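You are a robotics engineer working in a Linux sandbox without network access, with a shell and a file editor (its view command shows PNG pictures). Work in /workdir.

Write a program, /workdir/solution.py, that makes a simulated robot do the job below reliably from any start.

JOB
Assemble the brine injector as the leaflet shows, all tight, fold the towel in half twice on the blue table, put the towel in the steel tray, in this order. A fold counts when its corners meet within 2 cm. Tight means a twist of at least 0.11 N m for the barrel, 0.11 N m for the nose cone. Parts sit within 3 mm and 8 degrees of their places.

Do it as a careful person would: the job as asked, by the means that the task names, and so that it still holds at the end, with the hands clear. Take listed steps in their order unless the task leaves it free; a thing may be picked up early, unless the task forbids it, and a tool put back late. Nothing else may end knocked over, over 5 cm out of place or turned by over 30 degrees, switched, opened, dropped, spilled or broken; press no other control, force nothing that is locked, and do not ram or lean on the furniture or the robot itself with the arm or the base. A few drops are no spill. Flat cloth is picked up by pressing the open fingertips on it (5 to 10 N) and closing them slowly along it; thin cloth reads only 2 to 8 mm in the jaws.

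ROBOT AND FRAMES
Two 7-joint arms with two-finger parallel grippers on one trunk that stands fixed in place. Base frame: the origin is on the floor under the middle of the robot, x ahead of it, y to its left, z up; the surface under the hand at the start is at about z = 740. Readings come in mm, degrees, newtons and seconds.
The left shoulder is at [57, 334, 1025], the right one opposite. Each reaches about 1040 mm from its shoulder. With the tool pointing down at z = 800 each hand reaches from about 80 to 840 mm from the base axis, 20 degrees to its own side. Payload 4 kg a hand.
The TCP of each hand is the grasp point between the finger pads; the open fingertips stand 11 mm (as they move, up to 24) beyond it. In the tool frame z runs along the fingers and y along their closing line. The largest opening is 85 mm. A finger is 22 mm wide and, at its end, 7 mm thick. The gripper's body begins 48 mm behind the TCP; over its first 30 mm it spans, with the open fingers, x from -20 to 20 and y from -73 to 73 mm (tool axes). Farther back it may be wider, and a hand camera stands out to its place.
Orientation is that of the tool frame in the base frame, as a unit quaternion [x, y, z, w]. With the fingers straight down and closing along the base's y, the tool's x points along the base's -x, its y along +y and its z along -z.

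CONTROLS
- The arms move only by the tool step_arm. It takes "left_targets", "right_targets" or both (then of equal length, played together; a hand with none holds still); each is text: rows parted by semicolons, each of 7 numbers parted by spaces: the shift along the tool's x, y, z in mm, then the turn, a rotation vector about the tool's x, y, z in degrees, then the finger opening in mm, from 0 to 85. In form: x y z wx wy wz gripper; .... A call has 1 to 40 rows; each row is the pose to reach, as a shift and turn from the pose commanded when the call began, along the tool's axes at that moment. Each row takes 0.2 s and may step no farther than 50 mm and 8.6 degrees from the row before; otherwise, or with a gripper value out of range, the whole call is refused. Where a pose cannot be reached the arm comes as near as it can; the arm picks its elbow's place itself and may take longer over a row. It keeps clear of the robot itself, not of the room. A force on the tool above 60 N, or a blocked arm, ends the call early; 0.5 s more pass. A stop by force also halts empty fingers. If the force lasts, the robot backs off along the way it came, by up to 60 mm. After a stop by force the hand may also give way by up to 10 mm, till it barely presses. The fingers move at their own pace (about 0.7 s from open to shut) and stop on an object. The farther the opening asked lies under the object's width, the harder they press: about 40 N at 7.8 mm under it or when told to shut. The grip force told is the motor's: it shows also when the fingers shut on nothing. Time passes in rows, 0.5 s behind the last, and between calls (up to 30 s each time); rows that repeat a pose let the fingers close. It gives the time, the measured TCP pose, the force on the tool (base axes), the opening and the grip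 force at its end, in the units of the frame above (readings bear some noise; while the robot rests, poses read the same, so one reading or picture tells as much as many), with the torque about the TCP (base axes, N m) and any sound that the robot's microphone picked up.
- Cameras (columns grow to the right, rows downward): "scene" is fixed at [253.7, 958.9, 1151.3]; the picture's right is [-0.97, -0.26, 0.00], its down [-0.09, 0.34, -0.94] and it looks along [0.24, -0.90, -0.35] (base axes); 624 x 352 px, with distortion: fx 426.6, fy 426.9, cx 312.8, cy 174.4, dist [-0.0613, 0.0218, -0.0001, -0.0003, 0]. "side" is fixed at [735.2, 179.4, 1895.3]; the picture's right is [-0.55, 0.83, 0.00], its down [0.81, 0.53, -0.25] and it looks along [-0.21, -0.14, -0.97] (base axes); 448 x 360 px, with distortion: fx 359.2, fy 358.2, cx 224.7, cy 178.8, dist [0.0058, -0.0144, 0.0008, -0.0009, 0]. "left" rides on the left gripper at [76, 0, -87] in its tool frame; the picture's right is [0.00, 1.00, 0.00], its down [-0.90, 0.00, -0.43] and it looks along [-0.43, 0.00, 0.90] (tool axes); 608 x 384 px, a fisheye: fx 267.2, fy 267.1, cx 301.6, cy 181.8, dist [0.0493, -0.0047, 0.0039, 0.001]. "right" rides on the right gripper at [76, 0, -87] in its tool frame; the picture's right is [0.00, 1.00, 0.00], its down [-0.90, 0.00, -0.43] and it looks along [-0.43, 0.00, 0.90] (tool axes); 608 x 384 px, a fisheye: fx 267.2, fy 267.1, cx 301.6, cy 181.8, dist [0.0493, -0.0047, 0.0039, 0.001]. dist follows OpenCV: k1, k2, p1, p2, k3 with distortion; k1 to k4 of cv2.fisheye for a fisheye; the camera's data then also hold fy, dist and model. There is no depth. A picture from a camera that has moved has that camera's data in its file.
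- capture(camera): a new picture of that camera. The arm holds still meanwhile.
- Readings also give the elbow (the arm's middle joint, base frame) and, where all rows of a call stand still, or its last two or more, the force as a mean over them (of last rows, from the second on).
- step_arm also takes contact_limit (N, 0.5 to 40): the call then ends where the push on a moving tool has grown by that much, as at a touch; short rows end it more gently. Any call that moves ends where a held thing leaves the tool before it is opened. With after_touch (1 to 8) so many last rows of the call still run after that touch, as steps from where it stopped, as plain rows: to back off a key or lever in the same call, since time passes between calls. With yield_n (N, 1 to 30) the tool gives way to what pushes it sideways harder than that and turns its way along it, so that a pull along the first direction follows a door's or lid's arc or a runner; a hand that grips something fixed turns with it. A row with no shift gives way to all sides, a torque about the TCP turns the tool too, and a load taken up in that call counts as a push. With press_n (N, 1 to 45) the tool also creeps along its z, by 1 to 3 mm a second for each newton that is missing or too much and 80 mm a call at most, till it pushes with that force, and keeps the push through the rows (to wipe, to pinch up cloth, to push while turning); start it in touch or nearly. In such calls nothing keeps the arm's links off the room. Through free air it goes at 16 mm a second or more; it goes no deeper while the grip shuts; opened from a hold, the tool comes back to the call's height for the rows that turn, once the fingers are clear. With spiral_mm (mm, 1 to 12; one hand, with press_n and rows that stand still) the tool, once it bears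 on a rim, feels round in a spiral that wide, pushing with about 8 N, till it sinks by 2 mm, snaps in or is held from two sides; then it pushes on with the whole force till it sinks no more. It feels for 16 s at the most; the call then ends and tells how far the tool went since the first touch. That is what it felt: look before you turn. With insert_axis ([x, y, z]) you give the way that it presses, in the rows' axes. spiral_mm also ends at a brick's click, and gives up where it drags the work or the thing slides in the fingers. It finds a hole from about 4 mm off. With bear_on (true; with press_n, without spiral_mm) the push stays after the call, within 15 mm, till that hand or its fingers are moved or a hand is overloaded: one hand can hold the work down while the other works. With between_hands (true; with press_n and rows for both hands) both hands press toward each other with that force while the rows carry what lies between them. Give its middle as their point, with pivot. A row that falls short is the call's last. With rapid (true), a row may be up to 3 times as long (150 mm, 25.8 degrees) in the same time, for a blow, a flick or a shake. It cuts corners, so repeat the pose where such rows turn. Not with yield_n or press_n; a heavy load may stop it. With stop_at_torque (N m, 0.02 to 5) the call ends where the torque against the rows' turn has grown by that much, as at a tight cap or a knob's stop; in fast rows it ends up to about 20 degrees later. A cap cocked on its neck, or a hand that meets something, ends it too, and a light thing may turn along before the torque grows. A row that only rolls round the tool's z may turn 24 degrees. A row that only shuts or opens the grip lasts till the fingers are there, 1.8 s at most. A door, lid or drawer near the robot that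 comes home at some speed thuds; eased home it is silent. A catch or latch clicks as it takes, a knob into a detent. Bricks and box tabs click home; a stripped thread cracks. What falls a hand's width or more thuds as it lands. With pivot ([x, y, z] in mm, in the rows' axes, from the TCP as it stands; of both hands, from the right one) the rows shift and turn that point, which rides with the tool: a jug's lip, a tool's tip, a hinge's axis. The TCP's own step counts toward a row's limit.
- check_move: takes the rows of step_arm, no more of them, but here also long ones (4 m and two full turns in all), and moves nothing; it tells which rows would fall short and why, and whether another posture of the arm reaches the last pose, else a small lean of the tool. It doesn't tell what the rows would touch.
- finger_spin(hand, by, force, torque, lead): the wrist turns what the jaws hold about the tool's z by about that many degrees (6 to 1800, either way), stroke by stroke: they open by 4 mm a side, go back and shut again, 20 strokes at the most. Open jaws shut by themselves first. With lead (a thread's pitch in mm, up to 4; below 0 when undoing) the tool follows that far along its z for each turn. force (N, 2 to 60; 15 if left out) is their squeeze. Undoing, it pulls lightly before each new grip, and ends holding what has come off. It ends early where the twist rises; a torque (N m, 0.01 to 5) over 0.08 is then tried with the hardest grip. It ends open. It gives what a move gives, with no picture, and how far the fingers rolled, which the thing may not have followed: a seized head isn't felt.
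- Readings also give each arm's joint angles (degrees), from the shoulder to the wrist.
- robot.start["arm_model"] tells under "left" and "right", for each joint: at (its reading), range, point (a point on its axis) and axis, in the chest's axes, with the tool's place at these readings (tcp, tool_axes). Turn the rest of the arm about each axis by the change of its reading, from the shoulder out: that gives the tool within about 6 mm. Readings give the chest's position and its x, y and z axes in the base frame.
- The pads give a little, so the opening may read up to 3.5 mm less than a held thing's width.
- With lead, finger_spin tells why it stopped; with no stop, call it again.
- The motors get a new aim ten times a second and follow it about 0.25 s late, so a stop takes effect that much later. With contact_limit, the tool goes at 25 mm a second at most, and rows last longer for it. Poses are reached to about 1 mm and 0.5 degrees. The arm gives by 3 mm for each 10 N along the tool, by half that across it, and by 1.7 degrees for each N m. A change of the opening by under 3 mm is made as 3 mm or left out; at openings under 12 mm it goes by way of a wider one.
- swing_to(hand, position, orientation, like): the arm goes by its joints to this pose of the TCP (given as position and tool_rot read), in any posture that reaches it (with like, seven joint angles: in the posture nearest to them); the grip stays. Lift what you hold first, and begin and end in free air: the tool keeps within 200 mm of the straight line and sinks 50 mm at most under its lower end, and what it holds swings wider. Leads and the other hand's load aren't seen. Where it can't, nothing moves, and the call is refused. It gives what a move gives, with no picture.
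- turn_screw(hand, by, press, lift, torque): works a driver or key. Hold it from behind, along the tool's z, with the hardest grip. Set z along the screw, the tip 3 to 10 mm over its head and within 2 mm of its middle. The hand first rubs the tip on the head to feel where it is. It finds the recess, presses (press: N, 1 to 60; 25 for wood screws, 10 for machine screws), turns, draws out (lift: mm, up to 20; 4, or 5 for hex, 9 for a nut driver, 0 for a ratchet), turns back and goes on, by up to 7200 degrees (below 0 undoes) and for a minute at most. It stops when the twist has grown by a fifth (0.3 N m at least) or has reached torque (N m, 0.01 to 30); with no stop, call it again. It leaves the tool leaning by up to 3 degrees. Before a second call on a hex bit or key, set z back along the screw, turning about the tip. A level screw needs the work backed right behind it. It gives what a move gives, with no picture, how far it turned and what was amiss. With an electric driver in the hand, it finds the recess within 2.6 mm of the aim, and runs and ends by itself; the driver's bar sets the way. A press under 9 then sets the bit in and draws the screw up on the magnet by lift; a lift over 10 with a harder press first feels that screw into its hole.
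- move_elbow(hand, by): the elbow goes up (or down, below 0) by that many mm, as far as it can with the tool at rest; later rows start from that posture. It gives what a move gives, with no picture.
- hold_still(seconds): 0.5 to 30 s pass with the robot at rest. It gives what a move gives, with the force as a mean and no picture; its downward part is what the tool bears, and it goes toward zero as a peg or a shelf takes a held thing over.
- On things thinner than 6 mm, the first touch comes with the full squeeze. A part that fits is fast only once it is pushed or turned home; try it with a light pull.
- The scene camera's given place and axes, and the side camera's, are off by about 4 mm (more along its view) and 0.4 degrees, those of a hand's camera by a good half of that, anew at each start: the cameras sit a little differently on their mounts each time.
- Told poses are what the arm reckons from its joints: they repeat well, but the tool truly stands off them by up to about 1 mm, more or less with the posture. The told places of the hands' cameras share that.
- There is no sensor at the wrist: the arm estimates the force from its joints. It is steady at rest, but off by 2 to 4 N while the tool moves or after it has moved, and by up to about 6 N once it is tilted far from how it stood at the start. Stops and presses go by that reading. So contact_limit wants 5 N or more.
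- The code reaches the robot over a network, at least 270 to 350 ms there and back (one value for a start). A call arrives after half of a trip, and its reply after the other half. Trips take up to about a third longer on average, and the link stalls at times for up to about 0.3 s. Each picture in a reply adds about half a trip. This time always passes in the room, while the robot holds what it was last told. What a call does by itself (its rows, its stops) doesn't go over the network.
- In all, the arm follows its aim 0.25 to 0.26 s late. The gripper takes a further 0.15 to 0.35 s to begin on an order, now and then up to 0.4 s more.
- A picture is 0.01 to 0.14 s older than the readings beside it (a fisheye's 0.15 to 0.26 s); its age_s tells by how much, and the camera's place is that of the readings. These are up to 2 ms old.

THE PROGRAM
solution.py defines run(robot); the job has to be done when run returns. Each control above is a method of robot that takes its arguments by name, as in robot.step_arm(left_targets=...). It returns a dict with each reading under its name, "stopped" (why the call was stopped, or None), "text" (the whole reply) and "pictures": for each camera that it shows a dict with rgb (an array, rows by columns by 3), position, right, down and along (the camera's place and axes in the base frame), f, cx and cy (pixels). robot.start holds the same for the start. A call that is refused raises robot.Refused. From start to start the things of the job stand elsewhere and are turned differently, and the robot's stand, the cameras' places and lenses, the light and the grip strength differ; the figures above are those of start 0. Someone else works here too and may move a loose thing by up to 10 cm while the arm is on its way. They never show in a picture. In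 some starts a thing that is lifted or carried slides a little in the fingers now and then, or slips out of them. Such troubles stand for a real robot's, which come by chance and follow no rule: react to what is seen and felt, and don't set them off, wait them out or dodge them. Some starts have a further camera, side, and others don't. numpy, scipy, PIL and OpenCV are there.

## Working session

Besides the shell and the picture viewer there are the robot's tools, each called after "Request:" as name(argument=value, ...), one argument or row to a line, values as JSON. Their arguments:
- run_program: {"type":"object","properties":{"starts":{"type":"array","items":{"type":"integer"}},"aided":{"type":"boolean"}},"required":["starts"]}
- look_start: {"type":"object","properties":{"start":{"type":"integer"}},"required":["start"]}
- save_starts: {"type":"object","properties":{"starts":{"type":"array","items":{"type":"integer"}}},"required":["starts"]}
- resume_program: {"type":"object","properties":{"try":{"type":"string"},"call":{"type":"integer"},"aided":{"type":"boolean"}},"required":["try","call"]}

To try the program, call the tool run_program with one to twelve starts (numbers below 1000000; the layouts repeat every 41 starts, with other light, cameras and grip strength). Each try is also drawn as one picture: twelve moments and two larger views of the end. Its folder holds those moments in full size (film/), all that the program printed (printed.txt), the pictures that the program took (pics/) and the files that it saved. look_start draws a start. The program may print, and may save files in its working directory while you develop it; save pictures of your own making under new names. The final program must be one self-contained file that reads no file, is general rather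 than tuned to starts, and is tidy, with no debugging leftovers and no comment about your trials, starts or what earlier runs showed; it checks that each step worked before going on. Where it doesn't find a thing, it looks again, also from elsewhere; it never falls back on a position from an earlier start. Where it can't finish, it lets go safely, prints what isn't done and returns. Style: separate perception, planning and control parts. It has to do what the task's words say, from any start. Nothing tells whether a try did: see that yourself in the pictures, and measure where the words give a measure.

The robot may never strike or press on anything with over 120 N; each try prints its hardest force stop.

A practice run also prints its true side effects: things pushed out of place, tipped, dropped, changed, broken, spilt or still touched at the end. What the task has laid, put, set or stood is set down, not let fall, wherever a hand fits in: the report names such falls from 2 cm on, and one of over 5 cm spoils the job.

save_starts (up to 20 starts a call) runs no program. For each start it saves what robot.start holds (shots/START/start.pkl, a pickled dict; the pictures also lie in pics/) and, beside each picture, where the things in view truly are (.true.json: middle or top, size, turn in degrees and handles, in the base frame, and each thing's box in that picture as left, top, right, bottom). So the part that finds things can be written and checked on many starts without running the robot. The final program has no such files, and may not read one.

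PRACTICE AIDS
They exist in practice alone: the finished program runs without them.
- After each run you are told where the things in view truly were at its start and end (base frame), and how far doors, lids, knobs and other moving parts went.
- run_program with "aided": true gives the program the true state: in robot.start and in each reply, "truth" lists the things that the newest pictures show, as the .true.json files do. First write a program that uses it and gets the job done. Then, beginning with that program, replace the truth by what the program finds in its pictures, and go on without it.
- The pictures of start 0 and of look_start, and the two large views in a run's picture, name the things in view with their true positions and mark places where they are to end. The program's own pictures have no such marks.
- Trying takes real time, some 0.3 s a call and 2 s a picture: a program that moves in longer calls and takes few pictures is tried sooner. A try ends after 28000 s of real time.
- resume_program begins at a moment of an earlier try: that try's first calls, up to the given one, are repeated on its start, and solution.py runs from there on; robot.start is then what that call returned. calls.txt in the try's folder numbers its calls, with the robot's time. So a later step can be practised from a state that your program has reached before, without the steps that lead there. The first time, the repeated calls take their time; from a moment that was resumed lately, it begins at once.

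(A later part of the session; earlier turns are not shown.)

```bash
cd /workdir && cat src/d_view.py src/e_fit.py src/f_furniture.py
```

```text
# ---------------------------------------------------------------------------
# Perception: pictures and colours
# ---------------------------------------------------------------------------

TABLE_BLUE = vec(0.55, 0.665, 0.82)


def over(value, level, width):
    """A soft step from 0 to 1 around the level."""
    return np.clip(0.5 + (value - level) / (2 * width), 0, 1)


def under(value, level, width):
    return 1 - over(value, level, width)


def hue_within(u, v, low, high, strength):
    """Tints whose direction in the plane of u and v lies between two angles, and that are at least so strong."""
    off = np.abs(wrap(np.degrees(np.arctan2(v, u)) - (low + high) / 2))
    return under(off, (high - low) / 2, 6) * over(np.hypot(u, v), strength, 0.3 * strength)


# u = log(red / green), v = log(blue / green), light = 1 for white.
COLOURS = {
    "blue": lambda u, v, light: hue_within(u, v, 105, 160, 0.15) * over(light, 0.22, 0.06),
    "wood": lambda u, v, light: hue_within(u, v, -80, -35, 0.14) * under(np.hypot(u, v), 0.52, 0.1),
    "white": lambda u, v, light: under(np.hypot(u, v), 0.15, 0.06) * over(light, 0.55, 0.15),
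    "purple": lambda u, v, light: hue_within(u, v, 30, 100, 0.3) * over(light, 0.11, 0.05),
    "red": lambda u, v, light: hue_within(u, v, -22, 24, 0.36) * over(light, 0.12, 0.05),
    "orange": lambda u, v, light: hue_within(u, v, -59, -26, 0.52) * over(light, 0.2, 0.06),
    "yellow": lambda u, v, light: hue_within(u, v, -102, -69, 0.56) * over(light, 0.22, 0.08),
    "brass": lambda u, v, light: hue_within(u, v, -90, -58, 0.56) * over(light, 0.12, 0.05),
    "green": lambda u, v, light: hue_within(u, v, -178, -108, 0.22) * over(light, 0.13, 0.05),
    "stripe": lambda u, v, light: over(u, 0.28, 0.17),
    "cloth": lambda u, v, light: over(u - v, -0.16, 0.12),
    "black": lambda u, v, light: under(light, 0.46, 0.1) * under(np.hypot(u, v), 0.18, 0.06),
    "steel": lambda u, v, light: under(np.hypot(u, v), 0.16, 0.06) * over(light, 0.25, 0.15),
}
GREYS = ("white", "black", "steel")


def disc(radius):
    return cv2.getStructuringElement(cv2.MORPH_ELLIPSE, (2 * radius + 1,) * 2)


class View:
    """A picture with its camera."""

    def __init__(self, picture, table_colour=None):
        self.hiding = []
        self.rgb = np.ascontiguousarray(picture["rgb"]).astype(np.uint8)
        axes = np.array([picture["right"], picture["down"], picture["along"]], float).T
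        self.pose = Pose(picture["position"], Rotation.from_matrix(axes).as_matrix())
        self.focal = vec(picture["f"], picture.get("fy", picture["f"]))
        self.centre = vec(picture["cx"], picture["cy"])
        self.dist = np.array(picture.get("dist", np.zeros(5)), float)
        self.fisheye = picture.get("model") == "fisheye"
        self.table_colour = self._table_colour(table_colour)
        self.colours = self.rgb.astype(np.float32) * np.float32(TABLE_BLUE / self.table_colour)
        smooth = cv2.GaussianBlur(self.colours, (0, 0), 0.8)
        self.light = smooth.mean(2)
        self.tint = np.log((smooth[..., ::2] + 0.02) / (smooth[..., 1:2] + 0.02))
        self.shades = cv2.GaussianBlur(self.colours, (0, 0), 0.5) @ np.float32(
            [[45, 150, 60], [45, -150, 60], [45, 0, -120]])
        self._likeness = {}

    def _table_colour(self, known):
        """The table's colour in this picture; it sets the white balance and the brightness."""
        pixels = cv2.blur(self.rgb, (5, 5))[::4, ::4].reshape(-1, 3) + 1.0
        pixels = pixels[pixels[:, 1] > 50]
        tints = np.log(pixels[:, ::2] / pixels[:, 1:2])
        if known is not None:
            near = np.linalg.norm(tints - np.log(known[::2] / known[1]), axis=1) < 0.09
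            return known * np.median(pixels[near, 1]) / known[1] if near.sum() > 600 else known
        blueness = tints[:, 1] - tints[:, 0]
        mode = np.median(tints[blueness > np.percentile(blueness, 80)], axis=0)
        for _ in range(5):
            near = np.linalg.norm(tints - mode, axis=1) < 0.1
            mode = tints[near].mean(0)
        return np.median(pixels[near], axis=0)

    def likeness(self, colour):
        """For each pixel, how much it looks like this colour (0 to 1)."""
        if colour not in self._likeness:
            self._likeness[colour] = np.float32(COLOURS[colour](self.tint[..., 0], self.tint[..., 1], self.light))
        return self._likeness[colour]

    def silhouette(self, bodies, grow=0):
        """A mask of the pixels that these bodies cover."""
        mask = np.zeros(self.light.shape, np.uint8)
        for body in bodies:
            for piece in body.shape.pieces:
                points = body.pose @ (piece.vertices if body.shape.extent < 70 else piece.skin)
                points = points[units(points - self.pose.p) @ self.pose.R[:, 2] > 0.15]
                if len(points) > 2:
                    cv2.fillConvexPoly(mask, cv2.convexHull(np.int32(16 * self.project(points))), 1, shift=4)
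        return (cv2.dilate(mask, disc(grow)) if grow else mask) > 0

    def without(self, *bodies):
        """This view with whatever these bodies cover left out."""
        view = copy.copy(self)
        view.hiding, view.open_to_view = [*self.hiding, *bodies], self.open_to_view & ~self.silhouette(bodies, 3)
        return view

    def open_to_view(self):
        """A mask of the pixels that show the room rather than a hand."""
        pixels = np.stack(np.meshgrid(*map(np.arange, self.light.shape[::-1])), -1)
        return self.shows(pixels) & ~self.silhouette(self.hiding, 4)

    def edges(self):
        """How plain an edge is (0 to 1) at each pixel, for six directions across it."""
        dx, dy = (cv2.Sobel(self.shades, cv2.CV_32F, *order, ksize=3) / 4 for order in ((1, 0), (0, 1)))
        slopes = [np.linalg.norm(c * dx + s * dy, axis=-1) for c, s, _ in np.float32([heading(a) for a in range(0, 180, 30)])]
        return np.array([cv2.GaussianBlur(np.clip((slopes[i] - 0.7 * slopes[i - 3] - 3) / 12, 0, 1), (0, 0), 0.9)
                         for i in range(6)])

    def shows(self, pixels):
        """Which of these pixels lie in the picture."""
        inside = ((pixels > 3) & (pixels < np.array(self.rgb.shape[1::-1]) - 4)).all(-1)
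        return inside & (np.linalg.norm(pixels - self.centre, axis=-1) < 0.47 * self.rgb.shape[1] + 999 * (not self.fisheye))

    def project(self, points):
        """Pixels of points given in the base frame."""
        q = (np.asarray(points, float) - self.pose.p) @ self.pose.R
        k = self.dist
        if self.fisheye:
            r = np.maximum(np.hypot(q[..., 0], q[..., 1]), 1e-9)
            t = np.arctan2(r, q[..., 2])
            t2 = t * t
            xy = q[..., :2] * (t * (1 + t2 * (k[0] + t2 * (k[1] + t2 * (k[2] + t2 * k[3])))) / r)[..., None]
        else:
            xy = np.clip(q[..., :2] / np.maximum(q[..., 2:], 1e-6), -1.6, 1.6)
            r2 = (xy ** 2).sum(-1, keepdims=True)
            xy = xy * (1 + r2 * (k[0] + r2 * k[1]))
        return xy * self.focal + self.centre

    def rays(self, pixels):
        """Unit directions in the base frame through these pixels."""
        xy = (np.asarray(pixels, float) - self.centre) / self.focal
        rd = np.maximum(np.hypot(xy[..., 0], xy[..., 1]), 1e-9)
        k, t = self.dist, rd.copy()
        for _ in range(10):
            t2 = t * t
            t = rd / (1 + t2 * (k[0] + t2 * (k[1] + (t2 * (k[2] + t2 * k[3]) if self.fisheye else 0))))
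        t = t if self.fisheye else np.arctan(t)
        q = np.concatenate([xy * (np.sin(t) / rd)[..., None], np.cos(t)[..., None]], -1)
        return q @ self.pose.R.T

    def on_level(self, pixels, z):
        """Where the rays through these pixels meet the height z."""
        d = self.rays(pixels)
        return self.pose.p + d * ((z - self.pose.p[2]) / np.minimum(d[..., 2:], -1e-3))


def hull_sides(flat):
    """Indices of a flat point set's convex hull, and each side's outward normal and offset."""
    order = cv2.convexHull(flat.astype(np.float32), returnPoints=False)[:, 0]
    sides = np.roll(flat[order], -1, axis=0) - flat[order]
    normals = units(sides[:, ::-1] * [1, -1])
    return order, normals, (normals * flat[order]).sum(1)


def outline(shape, pose, eye, hiding=(), spacing=1.3):
    """Points on a shape's silhouette as seen from the eye, the direction out of the shape at each, and whose piece."""
    towards = pose @ shape.middle - eye
    depth = norm(towards)
    frame = align(Z, towards)

    def flatten(points):
        q = (points - eye) @ frame
        return depth * q[:, :2] / np.maximum(q[:, 2:], 5.0)

    corners = [pose @ piece.vertices for piece in shape.pieces]
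    hulls = [hull_sides(flatten(c)) for c in corners]
    points, outwards, owners = [], [], []
    for i, (vertices, (order, normals, _)) in enumerate(zip(corners, hulls)):
        ring = vertices[np.append(order, order[0])]
        run = np.append(0, np.cumsum(np.linalg.norm(np.diff(flatten(ring), axis=0), axis=1)))
        stops = np.arange(spacing / 2, run[-1], spacing)
        found = np.stack([np.interp(stops, run, ring[:, k]) for k in range(3)], 1)
        out = normals[np.searchsorted(run, stops) - 1]
        probe = flatten(found) + 0.8 * out
        keep = np.ones(len(found), bool)
        for j, (_, other, offsets) in enumerate(hulls):
            if j != i:
                keep &= (probe @ other.T - offsets).max(1) > 0
        points.append(found[keep])
        outwards.append(out[keep] @ frame[:, :2].T)
        owners.append(np.full(keep.sum(), i))
    points, outwards, owners = map(np.concatenate, (points, outwards, owners))
    seen = ~hidden(points + outwards, eye, hiding) & ~hidden(points - outwards, eye, hiding)
    return points[seen], outwards[seen], owners[seen]


def hidden(points, eye, bodies):
    """Which points lie behind one of these bodies."""
    result = np.zeros(len(points), bool)
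    ranges = np.linalg.norm(points - eye, axis=1)
    rays = (points - eye) / ranges[:, None]
    for body in bodies:
        inverse = body.pose.inverse()
        start, local = inverse @ eye, rays @ body.pose.R
        for piece in body.shape.pieces:
            middle = piece.vertices.mean(0)
            size = np.linalg.norm(piece.vertices - middle, axis=1).max()
            along = local @ (middle - start)
            near = ~result & (norm(middle - start) ** 2 - along ** 2 < size ** 2) & (along - size < ranges)
            if near.any():
                steps = along[near, None] + np.linspace(-size, size, int(min(size, 40)) + 4)
                inside = piece.distance(start + local[near, None] * steps[..., None]) < 0.3
                result[near] = (inside & (steps > 10) & (steps < ranges[near, None] - 2.5)).any(1)
    return result


def sample(image, pixels):
    pixels = pixels.astype(np.float32)
    return cv2.remap(image, pixels[..., 0], pixels[..., 1], cv2.INTER_LINEAR, borderMode=cv2.BORDER_REPLICATE)


class Sighting:
    """A body in a view. The view's pose may be corrected through a mount."""

    STEP = 0.5

    def __init__(self, view, body, mount=None, hiding=(), spacing=1.3, weight=1.0):
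        self.view, self.body, self.mount = view, body, mount
        self.hiding, self.spacing, self.weight = hiding, spacing, weight
        self.support = 0.0

    @property
    def camera(self):
        return self.view.pose @ self.mount.pose if self.mount else self.view.pose

    def project(self, points):
        return self.view.project((self.view.pose @ self.camera.inverse()) @ points)

    def measure(self, reach):
        """Look for the edge within reach (pixels) of each point of the predicted outline."""
        pose = self.body.pose
        points, outwards, owners = outline(self.body.shape, pose, self.camera.p, self.hiding, self.spacing)
        pixels = self.project(points)
        seen = self.view.shows(pixels)
        points, outwards, owners, pixels = points[seen], outwards[seen], owners[seen], pixels[seen]
        self.local, self.pixels = pose.inverse() @ points, pixels
        if not len(points):
            self.normals, self.edges, self.trust = pixels, pixels, np.zeros(0)
            return
        along = units(self.project(points + 0.1 * units(np.cross(outwards, points - self.camera.p))) - pixels)
        normals = along[:, ::-1] * [1, -1]
        normals *= np.sign(((self.project(points + 0.1 * outwards) - pixels) * normals).sum(1))[:, None]
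        offsets = np.arange(-reach - 2, reach + 2.01, self.STEP)
        line = pixels[:, None] + normals[:, None] * offsets[:, None]
        profile = sum(sample(self.view.shades, line + k * along[:, None]) for k in (-1, 0, 1)) / 3
        strength = np.linalg.norm(profile[:, 4:] - profile[:, :-4], axis=-1)
        score = np.minimum(strength, 30 + 0.2 * strength)[:, 2:-2]
        for i, piece in enumerate(self.body.shape.pieces):
            colour = piece.colour or self.body.colour
            if colour and (owners == i).any():
                belongs = sample(self.view.likeness(colour), line[owners == i])
                score[owners == i] *= (0.3 if colour in GREYS else 0.1) + np.clip(belongs[:, :-8] - belongs[:, 8:], 0, 1)
        peaks = (strength[:, 2:-2] >= strength[:, 1:-3]) & (strength[:, 2:-2] >= strength[:, 3:-1])
        score = score * peaks * np.exp(-0.5 * (offsets[4:-4] / reach) ** 2)
        rows, best = np.arange(len(points)), score.argmax(1)
        before, at, after = (strength[rows, best + k] for k in (1, 2, 3))
        shift = np.clip(0.5 * (before - after) / np.minimum(before - 2 * at + after, -1e-3), -1, 1)
        self.normals = normals
        self.edges = pixels + normals * (offsets[4:-4][best] + shift * self.STEP)[:, None]
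        self.trust = np.clip((score[rows, best] - 2) / 10, 0, 1)

    def linearise(self):
        """Edge errors in pixels, the points, and how a shift of each changes its error."""
        points = self.body.pose @ self.local
        pixels = self.project(points)
        slope = np.stack([((self.project(points + 0.1 * e) - pixels) * self.normals).sum(1) * 10 for e in (X, Y, Z)], 1)
        return ((pixels - self.edges) * self.normals).sum(1), points, slope


def twist_rows(points, slope, frame):
    slope = slope @ frame.R
    return np.hstack([slope, np.radians(np.cross(frame.inverse() @ points, slope))])


def fit(sightings, reaches=(6, 4, 2.5, 2, 1.5)):
    """Move the bodies and mounts, within their play, till their outlines lie on the edges in the pictures.

    Each sighting's support becomes the share of its outline that is borne out."""
    free = list({id(b): b for s in sightings for b in (s.body, s.mount) if b is not None and b.play.any()}.values())
    slots = {id(b): slice(6 * i, 6 * i + 6) for i, b in enumerate(free)}
    stiffness = 1 / np.maximum(np.concatenate([b.play for b in free] or [[]]), 1e-4) ** 2
    origins, state = [b.pose for b in free], np.zeros(6 * len(free))
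    for reach in reaches:
        for s in sightings:
            s.measure(reach)
        for _ in range(3 if free else 0):
            normal, gradient = np.diag(stiffness), stiffness * state
            for s in sightings:
                errors, points, slope = s.linearise()
                rows = np.zeros((len(errors), len(state)))
                if id(s.body) in slots:
                    rows[:, slots[id(s.body)]] = twist_rows(points, slope, s.body.frame)
                if id(s.mount) in slots:
                    rows[:, slots[id(s.mount)]] = -twist_rows(points, slope, s.view.pose @ s.mount.frame)
                weights = s.weight * s.trust / (1 + (errors / (0.35 * reach)) ** 2) ** 2
                normal, gradient = normal + rows.T @ (rows * weights[:, None]), gradient + rows.T @ (weights * errors)
            state = state - np.linalg.solve(normal, gradient)
            for body, origin in zip(free, origins):
                step = state[slots[id(body)]]
                body.pose = body.frame @ Pose(step[:3], from_rotvec(step[3:])) @ body.frame.inverse() @ origin
    for s in sightings:
        errors = s.linearise()[0]
        s.support = float((s.trust * np.exp(-0.5 * errors ** 2)).sum() / max(len(errors), 12))
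    return float(np.average([s.support for s in sightings], weights=[len(s.trust) + 1 for s in sightings]))



def loose_mount(shift, turn_by=0.0):
    """Stands for the error in a camera's pose."""
    return Body(None, Pose(np.zeros(3)), (shift,) * 3 + (turn_by,) * 3, frame=Pose(np.zeros(3)))


def camera_mount(views, opening):
    """The correction of a hand camera's told pose, from where it sees the pads of its own fingers."""
    half, tip = opening / 2, fingertip(opening) - 2.3
    pads = Shape(*(box for s in (-1, 1) for box in (Box((-11, s * half, tip - 37), (11, s * (half + 6.6), tip)),
                                                    Box((-8.9, s * (half + 5), tip - 37), (8.9, s * (half + 12.3), tip - 8)))))
    links = Shape(*(Box((-18, s * (half - 3), tip - 68), (18, s * (half + 35), tip - 31)) for s in (-1, 1)))
    best = None
    for depth in (0, -5, 5):
        mount = loose_mount(3.0)
        mount.pose = Pose(depth * Z)
        hands = [view.pose @ CAMERA.inverse() for view in views]
        support = fit([Sighting(view, Body(pads, hand), mount, [Body(links, hand)]) for view, hand in zip(views, hands)],
                      (12, 8, 5, 3, 2, 1.5))
        if best is None or support > best[0]:
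            best = support, mount.pose
    return best[1]


# ---------------------------------------------------------------------------
# Perception: the large things
# ---------------------------------------------------------------------------

class TopView:
    """The pictures' values laid out on a level grid over the work place; NaN where no picture shows it."""

    LOW, HIGH = vec(0, -950), vec(1300, 950)

    def __init__(self, views, values, z=TABLE_Z, step=4.0):
        self.step = step
        self.points = np.stack(np.meshgrid(*(np.arange(a, b, step) for a, b in zip(self.LOW, self.HIGH)), [z],
                                           indexing="ij"), -1)[:, :, 0]
        total, weights = 0, 0
        for view in views:
            pixels = view.project(self.points)
            weight = (sample(np.float32(view.open_to_view), pixels) > 0.9) * view.shows(pixels) / (
                (self.points - view.pose.p) ** 2).sum(-1) ** 2
            total, weights = total + weight * sample(values(view), pixels), weights + weight
        self.values = np.where(weights > 0, total / np.maximum(weights, 1e-30), np.nan)

    def at(self, points):
        cells = np.clip(np.rint((points[..., :2] - self.LOW) / self.step), 0, np.array(self.values.shape) - 1).astype(int)
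        return self.values[cells[..., 0], cells[..., 1]]


def frame_points(low, high, z, count=5):
    """Points along the sides of a level rectangle."""
    grid = lattice(*np.linspace(low, high, count).T, [z])
    return grid[(np.isclose(grid[:, :2], low) | np.isclose(grid[:, :2], high)).any(1)]


def locate(views, marks, yaws):
    """The pose on the table at which each (colour, points, sign) of the marks best agrees with the pictures."""
    layers = [(TopView(views, lambda view: sign * (2 * view.likeness(colour) - 1), TABLE_Z + z), points[points[:, 2] == z],
               len(points)) for colour, points, sign in marks for z in np.unique(points[:, 2])]

    def best(spots, yaws):
        scores = np.array([sum(np.nansum(top.at(spots[:, None] + points @ turn(Z, yaw).T), 1) / count
                               for top, points, count in layers) for yaw in yaws]) / len(marks)
        i, j = np.unravel_index(scores.argmax(), scores.shape)
        return spots[j], yaws[i], scores[i, j]

    spot, yaw, _ = best(lattice(np.arange(250, 1050, 12), np.arange(-700, 700, 12), [0]), yaws)
    for reach in (24, 8):
        spot, yaw, score = best(spot + lattice(*[np.linspace(-reach, reach, 13)] * 2, [0]), yaw + np.linspace(-reach, reach, 9) / 4)
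    return on_table(*spot[:2], yaw), score


def locate_slab(views, colour, low, high, z, yaws):
    """A rectangular thing that lies on the blue table."""
    low, high = vec(*low), vec(*high)
    inside = np.concatenate([frame_points(low + 7, high - 7, z, 7), frame_points(low + 25, high - 25, z, 4)])
    return locate(views, [(colour, inside, 1), ("blue", inside, -1), (colour, frame_points(low - 9, high + 9, z, 7), -1),
                          ("blue", frame_points(low - 14, high + 14, z, 7), 1)], yaws)


def locate_table(views):
    half = vec(350, 625)
    return locate(views, [("blue", frame_points(8 - half, half - 8, 0, 15), 1),
                          ("blue", frame_points(-8 - half, half + 8, 0, 15), -1)], np.arange(-8, 9, 2))


def locate_leaflet(views):
    sheet = lattice([8, 30, 80, 140], np.linspace(-200, 200, 11), [0])
    beside = np.concatenate([lattice([-12], np.linspace(-200, 200, 11), [0]), lattice([10, 30, 50], (-222, 222), [0])])
    sheet, beside = (np.round(points @ LEAFLET_LEAN.T) for points in (sheet, beside))
    return locate(views, [("white", sheet, 1), ("blue", sheet, -1), ("blue", beside * [1, 1, 0] + np.maximum(beside, 0) * Z, 1)],
                  np.arange(-45, 46, 5))


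def refine(body, views, play, hiding=(), reaches=(7, 5, 3, 2)):
    """The body moved on to its outline in the pictures, and how well they bear it out."""
    body = body.at(body.pose, play)
    support = fit([Sighting(view, body, hiding=[*view.hiding, *hiding], spacing=max(1.3, body.shape.extent / 30))
                   for view in views], reaches)
    return body.at(body.pose), support


def find_stand(views, hiding=()):
    plate, score = locate_slab(views, "white", (-55, -55), (55, 55), 12, np.arange(-45, 45, 9))
    options = [Body(STAND, plate @ Pose(np.zeros(3), turn(Z, yaw)) @ Pose(15 * X), colour="white") for yaw in (0, 90, 180, 270)]
    return max((refine(body, views, (8, 8, 0, 0, 0, 5), hiding) for body in options), key=lambda found: found[1])[0], score


def find_furniture(views):
    """The large things by name, each with the score of its match."""
    table, score = locate_table(views)
    found = {"table top": (refine(Body(TABLE_TOP, table, colour="blue"), views, (15, 15, 0, 0, 0, 2))[0], score)}
    board, score = locate_slab(views, "wood", (-155, -60), (155, 60), 10, np.arange(-90, 90, 5))
    found["board"] = refine(Body(BOARD, board, colour="wood"), views, (8, 8, 0, 0, 0, 3))[0], score
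    tray, score = locate_slab(views, "white", (-127, -107), (127, 107), 20, np.arange(-90, 90, 6))
    found["tray"] = refine(Body(TRAY, tray, colour="steel"), views, (8, 8, 0, 0, 0, 3))[0], score
    leaflet, score = locate_leaflet([view.without(found["tray"][0]) for view in views])
    found["leaflet"] = Body(LEAFLET, leaflet @ Pose(np.zeros(3), LEAFLET_LEAN)), score
    found["stand"] = find_stand([view.without(found["tray"][0], found["leaflet"][0]) for view in views])
    return found
```

```bash
cd /workdir && cat src/g_parts.py src/g_towel.py
```

```text
# ---------------------------------------------------------------------------
# Perception: the parts
# ---------------------------------------------------------------------------

class Evidence:
    """What one view says for and against a part at each pixel, given the other things that are known."""

    def __init__(self, view, part, things):
        self.view, self.part = view, part
        others = {name: body for name, body in things.items() if name not in ("table", "table top", "board", part.name)}
        self.hiding = [*view.hiding, *others.values()]
        covered = view.silhouette(others.values(), 1) | ~view.open_to_view
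        self.regions = {}
        for colour in {piece.colour or part.colour for piece in part.pieces}:
            region = 2 * view.likeness(colour) - 1
            doubtful = covered | ~view.silhouette([things["table top"]]) if colour in GREYS else covered & (region < 0)
            if colour == "black" and "stand" in others:
                doubtful &= ~(view.silhouette([others["stand"]]) & (region > 0) & view.open_to_view)
            self.regions[colour] = np.where(doubtful, np.float32(-0.1), region)
        self.edges = view.edges * view.open_to_view

    def scores(self, R, middles):
        """How well the part, turned as R, fits with its middle at each of these nearby points."""
        shape, view, centre = self.part.shape, self.view, middles.mean(0)
        pose = Pose(centre - R @ shape.middle, R)
        points, outwards, owners = outline(shape, pose, view.pose.p, spacing=shape.extent / 8)
        rim = view.project(points)
        normals = units(view.project(points + outwards) - rim)
        shifts = (view.project(middles) - view.project(centre))[:, None]
        height, width = view.light.shape

        def cells(pixels):
            moved = np.rint(pixels + shifts).astype(int)
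            return np.clip(moved[..., 1], 0, height - 1), np.clip(moved[..., 0], 0, width - 1)

        directions = np.rint(np.degrees(np.arctan2(normals[:, 1], normals[:, 0])) / 30).astype(int) % 6
        total = self.edges[(directions, *cells(rim))].sum(1)
        for i, piece in enumerate(shape.pieces):
            region, own = self.regions[piece.colour or self.part.colour], owners == i
            core = (rim[own] + view.project(pose @ piece.vertices.mean(0))) / 2
            total += (region[cells(rim[own] - 1.6 * normals[own])] + region[cells(core)]).sum(1) / 2
            total -= np.maximum(region[cells(rim[own] + 2.2 * normals[own])], 0).sum(1)
        return total / (2 * max(len(rim), 1))

    def ends_agree(self, body):
        """Above zero where a part with a blind hole shows a dark end and a full end where it should."""
        agreement = 0.0
        for end, side in ((0, -1), (body.shape.height, 1)):
            spots = body.pose @ (end * Z + 0.45 * self.part.bore * Lathe.CIRCLE[::6])
            facing = side * body.axis @ unit(self.view.pose.p - spots[0])
            if self.part.bore and facing > 0.2 and not hidden(spots, self.view.pose.p, self.hiding).any():
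                pixels = self.view.project(np.stack([spots, body.pose @ body.shape.samples(30)[:8]]))
                own = self.view.light[self.view.silhouette([body])]
                brightness = sample(self.view.light, pixels)[0].mean() / np.percentile(own, 60) if len(own) else 0.7
                agreement += side * np.clip((brightness - 0.68) / 0.2, -1, 1) * min(facing / 0.4, 1)
        return agreement


def lies_of(part):
    """The ways in which a part may be turned where it rests, each with how unusual that is."""
    length = part.shape.extent
    lies = []
    for tilt in (0, 25, 50, 75, 90, 105, 130, 155, 180)[:5 if part.either_way_up else 9]:
        if (part.wings and tilt not in (0, 90, 180)) or (length > 20 and part is not CONE and tilt in (25, 50, 130, 155)):
            continue
        step = 360 if tilt in (0, 180) and not part.wings else 12 if length > 25 and tilt in (0, 90, 180) else 30
        span = 180 if (part.wings and tilt != 90) or (part.either_way_up and tilt == 90) else 360
        lies += [(turn(Z, yaw) @ turn(Y, tilt), 0.03 * (tilt % 90 > 0) + 0.02 * (tilt > 110)) for yaw in range(0, span, step)]
    return lies


def level_under(point, things):
    """The height of what a thing at this point rests on."""
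    tops = [things[name].pose.p[2] + things[name].shape.pieces[0].high[2] for name in ("board", "stand") if name in things
            and things[name].shape.pieces[0].distance(things[name].pose.inverse() @ vec(*point[:2], TABLE_Z + 5)) < 0]
    return max(tops, default=TABLE_Z)


def resting(part, middle, R, level):
    """The pose of a part turned as R, its middle over a point, its lowest point on a level."""
    lowest = ((part.shape.vertices - part.shape.middle) @ R[2]).min()
    return Pose(vec(*middle[:2], level - lowest) - R @ part.shape.middle, R)


def recognise(part, views, spot, things, reach):
    """The part as it best fits the pictures within reach of a spot, and its score."""
    views = [view for view in views if sample(np.float32(view.open_to_view), view.project(spot[None, None]))[0, 0] > 0.5]
    views = sorted(views, key=lambda view: norm(view.pose.p - spot))[:3]
    if not views:
        return None, 0.0
    evidence = [Evidence(view, part, things) for view in views]
    fixed = [things[name] for name in ("table", "board", "stand") if name in things]
    offsets = lattice(*[spaced(-reach, reach, max(2, reach / 11))] * 2, (0, 11))
    guesses = []
    for R, oddness in lies_of(part):
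        middles = resting(part, spot, R, TABLE_Z) @ part.shape.middle + offsets
        scores = np.mean([e.scores(R, middles) for e in evidence], axis=0) - oddness
        guesses.append((scores.max(), Pose(middles[scores.argmax()] - R @ part.shape.middle, R)))
    guesses.sort(key=lambda guess: -guess[0])

    def judged(pose, play):
        body = part.at(pose, play)
        support = fit([Sighting(e.view, body, hiding=e.hiding, spacing=max(1.0, part.shape.extent / 22)) for e in evidence],
                      (5, 3, 2, 1.5))
        score = np.mean([e.scores(body.pose.R, body.middle[None])[0] + 0.06 * e.ends_agree(body) for e in evidence])
        gap = min(thing.distance(body.pose @ part.shape.samples(6)).min() for thing in fixed)
        return 0.6 * score + 0.4 * support - 0.03 * max(abs(gap) - 2, 0), part.at(body.pose)

    results, tried = [], []
    for rough, pose in guesses:
        if len(tried) == 4 or rough < guesses[0][0] - 0.15:
            break
        if any(angle_between(pose.R[:, 2], other.R[:, 2]) < 40 for other in tried):
            continue
        tried.append(pose)
        score, body = judged(pose, (5, 5, 4, 12, 12, 12))
        results.append((score - 0.025, body))
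        tilt = angle_between(body.axis, Z)
        if abs(wrap(tilt, 90)) < 15:
            upright = round(tilt / 90) != 1
            R = align(body.axis, Z * np.sign(body.axis[2]) if upright else body.axis * [1, 1, 0]) @ body.pose.R
            results.append(judged(resting(part, body.middle, R, level_under(body.middle, things)), (5, 5, 0.3, 0, 0, 12)))
    score, body = max(results, key=lambda result: result[0])
    return body, score


def likely_spots(part, views, things, count=4):
    """Places on the table where the pictures show the part's colour."""
    evidence = {id(view): Evidence(view, part, things).regions[part.colour] for view in views}
    top = TopView(views, lambda view: evidence[id(view)], TABLE_Z + 14, step=3.0)
    girth = np.ptp(part.pieces[0].vertices, axis=0).min()
    shown = np.maximum(np.nan_to_num(top.values), 0) * (things["table top"].distance(top.points) < 25)
    strength = ndimage.gaussian_filter(shown, girth / 8)
    spots = []
    while len(spots) < count and strength.max() > 0.15:
        peak = top.points[np.unravel_index(strength.argmax(), strength.shape)]
        near = np.linalg.norm(top.points - peak, axis=-1) < 1.4 * part.shape.extent + 8
        spots.append(np.average(top.points[near], axis=0, weights=strength[near] ** 2 + 1e-9))
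        strength[near] = 0
    return spots


def search(part, views, things):
    """The best match for the part anywhere on the table, and its score."""
    spots = likely_spots(part, views, things)
    if part.colour == "steel" and "stand" in things:
        spots += [things["stand"].pose @ vec(x, y, 20) for x in (-45, 5) for y in (-30, 30)]
    best = None, 0.0
    for spot in spots:
        best = max(best, recognise(part, views, spot, things, 14 + 0.4 * part.shape.extent), key=lambda found: found[1])
        if best[1] > 0.62:
            break
    return best


def line_up(part, held, bearer, views, things):
    """A held part and the thing that is to take it, fitted together to the holding hand's picture and a second one.

    Returns both bodies and how well the pictures bear out each."""
    pads = Pose(held.frame @ (12 * Z), held.frame.R)
    held = part.at(held.pose, (3, 0.6, 3, 1.2, 6, 2), pads)
    stand = things["stand"]
    target = stand if bearer == "stand" else things[bearer].at(things[bearer].pose, (1.2, 1.2, 1.2, 1, 1, 0))
    others = [body for name, body in things.items() if name not in ("table", "table top", "board")]
    sightings = []
    for view, mount in zip(views, (loose_mount(0.7, 0.1), loose_mount(1.5, 0.2))):
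        around = [*view.hiding, *others]
        sightings.append([Sighting(view, held, mount, around, 0.8),
                          Sighting(view, target, mount, [held, *(b for b in around if b is not things[bearer])], 1.0),
                          Sighting(view, stand, mount, [held, *(b for b in around if b is not stand)], 3.0, 0.15)])
    fit(sum(sightings, []), (7, 5, 3, 2, 1.5))
    return held, target, [[s.support for s in row] for row in sightings], sightings


# ---------------------------------------------------------------------------
# Perception: the towel
# ---------------------------------------------------------------------------

TOWEL_SIDE, TOWEL_CELL = 300.0, 37.5


@dataclasses.dataclass(eq=False)
class Corner:
    """A corner of the towel. Its two hems leave it along sides[0] and sides[1], anticlockwise and clockwise."""

    point: np.ndarray
    sides: np.ndarray
    index: int
    score: float


@dataclasses.dataclass(eq=False)
class Hem:
    """A stretch of an outline, and the corner or None at each end."""

    indices: np.ndarray
    length: float
    ends: tuple


class Outline:
    """The towel's outline in one view, laid on the table's plane and run through anticlockwise."""

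    STEP = 1.5

    def __init__(self, view, things, centre, reach=330.0):
        self.view, self.level = view, TABLE_Z + 2
        self.points, self.bends, self.corners, self.area = np.zeros((0, 3)), [], [], 0.0
        grid = np.stack(np.meshgrid(*[np.arange(-reach, reach, self.STEP)] * 2, [0], indexing="ij"), -1)[:, :, 0]
        grid += vec(*centre[:2], self.level)
        others = [body for name, body in things.items() if name not in ("table", "table top", "towel")]
        self.open = np.float32(view.without(*others).open_to_view & ~view.silhouette(others, 1))
        self.top = things["table top"]
        cloth = cv2.GaussianBlur(self.value("cloth", grid), (0, 0), 1.0) > 0.5
        cloth = cv2.morphologyEx(np.uint8(cloth & self.in_view(grid)), cv2.MORPH_OPEN, disc(2))
        count, labels = cv2.connectedComponents(cloth)
        stripes, white = self.value("stripe", grid), self.value("white", grid)
        striped = ndimage.sum(np.minimum(*(cv2.blur(layer, (17, 17)) for layer in (stripes, white))), labels, range(count))
        if count < 2 or striped[1:].max() < 150:
            return
        contour = max(cv2.findContours(np.uint8(labels == 1 + striped[1:].argmax()), cv2.RETR_EXTERNAL, cv2.CHAIN_APPROX_NONE)[0], key=len)
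        self.area = cv2.contourArea(contour) * self.STEP ** 2
        self.trace(grid[contour[:, 0, 1], contour[:, 0, 0]])
        self.find_hems()
        self.find_corners()

    def value(self, colour, points):
        return sample(self.view.likeness(colour), self.view.project(points))

    def in_view(self, points):
        return (sample(self.open, self.view.project(points)) > 0.9) & (self.top.distance(points) < 4)

    def trace(self, ring):
        """Lay evenly spaced points on the edge of the cloth."""
        ring = ring[::-1] if np.cross(ring, np.roll(ring, -1, 0))[:, 2].sum() < 0 else ring
        for settle in (True, False):
            ring = ndimage.gaussian_filter1d(ring, 1.5, axis=0, mode="wrap")
            run = np.append(0, np.cumsum(np.linalg.norm(np.roll(ring, -1, 0) - ring, axis=1)))
            ring = np.stack([np.interp(np.arange(0, run[-1], self.STEP), run, np.append(k, k[0])) for k in ring.T], 1)
            self.normals = np.cross(units(ndimage.gaussian_filter1d(ring, 3, axis=0, order=1, mode="wrap")), Z)
            if settle:
                inside = self.value("cloth", ring[:, None] + self.normals[:, None] * np.linspace(-3.5, 3.5, 15)[:, None])
                ring = ring + self.normals * (7.5 * inside.mean(1) - 3.75)[:, None]
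        self.points = ring
        self.free = self.in_view(ring[:, None] + 7 * self.normals[:, None])[:, 0]

    def find_hems(self):
        """Along a hem a stripe runs half a cell inside the edge."""
        depths = np.arange(2, 36.0)
        band = self.value("stripe", self.points[:, None] - self.normals[:, None] * depths[:, None])
        band = ndimage.uniform_filter(band, (int(24 / self.STEP), 3), mode=("wrap", "nearest"))
        contrast = band[:, 11:22] - np.maximum(band[:, 2:13], band[:, 20:31])
        self.hem = (contrast.max(1) > 0.3) & self.free

    def stretch(self, index, way, start, end):
        """Indices of the outline's points from start to end millimetres along it."""
        return (index + way * np.arange(int(start / self.STEP), int(end / self.STEP) + 1)) % len(self.points)

    def side(self, indices):
        """A point on the line through these points, and its direction."""
        points = self.points[indices]
        direction = np.linalg.svd(points - points.mean(0))[2][0]
        return points.mean(0), direction * np.sign(direction @ (points[-1] - points[0]))

    def find_corners(self):
        near, far = int(6 / self.STEP), int(30 / self.STEP)
        ahead, behind = (np.roll(self.points, -k * far, 0) - np.roll(self.points, -k * near, 0) for k in (1, -1))
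        bend = ndimage.gaussian_filter1d(signed_angles(-behind, ahead, Z), 2, mode="wrap")
        for index in np.flatnonzero((bend == ndimage.maximum_filter1d(bend, far, mode="wrap")) & (bend > 50) & (bend < 135)):
            arms = [self.stretch(index, way, 6, 33) for way in (1, -1)]
            (p, a), (q, b) = (self.side(arm) for arm in arms)
            if self.free[np.concatenate(arms)].mean() > 0.75 and np.cross(a, b)[2] > 0.6:
                point = p + a * np.cross(q - p, b)[2] / np.cross(a, b)[2]
                self.corners.append(Corner(point, np.array([a, b]), index, self.corner_score(point, a, b)))
        self.bends = sorted(self.corners, key=lambda corner: -corner.score)
        self.corners = [corner for corner in self.bends if corner.score > 0.7]

    def corner_score(self, point, a, b):
        """How well the stripes near a bend of the outline match those at a corner of the towel."""
        cells = lattice(*[np.arange(3, 40, 1.5)] * 2)
        pattern = under(np.abs(cells - TOWEL_CELL / 2).min(1), 4.2, 2)
        scales = lattice(*[(0.8, 0.9, 1.0, 1.1)] * 2)
        seen = self.value("stripe", point + (scales[:, None] * cells) @ np.array([a, b]))
        return float(max(np.corrcoef(pattern, row + 1e-3 * cells[:, 0] / 40)[0, 1] for row in seen))

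    def hems(self):
        """The stretches of the outline that are one hem each."""
        count = len(self.points)
        bent = np.abs(signed_angles(*(np.roll(self.normals, k * int(12 / self.STEP), 0) for k in (1, -1)), Z)) > 55
        good = self.hem.copy()
        for corner in self.corners:
            good[self.stretch(corner.index, 1, -35, 35)], bent[self.stretch(corner.index, 1, -30, 30)] = True, False
        bridge = int(18 / self.STEP) | 1
        good = ndimage.minimum_filter1d(ndimage.maximum_filter1d(good, bridge, mode="wrap"), bridge, mode="wrap") & ~bent
        at = {corner.index: corner for corner in self.corners}
        good[list(at)] = False
        breaks = np.flatnonzero(~good)
        return [Hem(np.arange(a, b + 1) % count, (b - a) * self.STEP, (at.get(a), at.get(b % count)))
                for a, b in zip(breaks, np.append(breaks[1:], breaks[:1] + count)) if (b - a) * self.STEP > 30]

    def between_stripes(self, index):
        """The index nearest to this one that lies midway between two stripes that cross the hem."""
        indices = self.stretch(index, 1, -TOWEL_CELL, TOWEL_CELL)
        depths = vec(5, 8, 11, 28, 32, 36)[:, None]
        redness = self.value("stripe", self.points[indices, None] - self.normals[indices, None] * depths).mean(1)
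        places = np.linspace(-1, 1, len(indices))
        phase = np.angle(-((redness - redness.mean()) * np.exp(2j * np.pi * places)).sum())
        return (index + round(phase / (2 * np.pi) * TOWEL_CELL / self.STEP)) % len(self.points)
```

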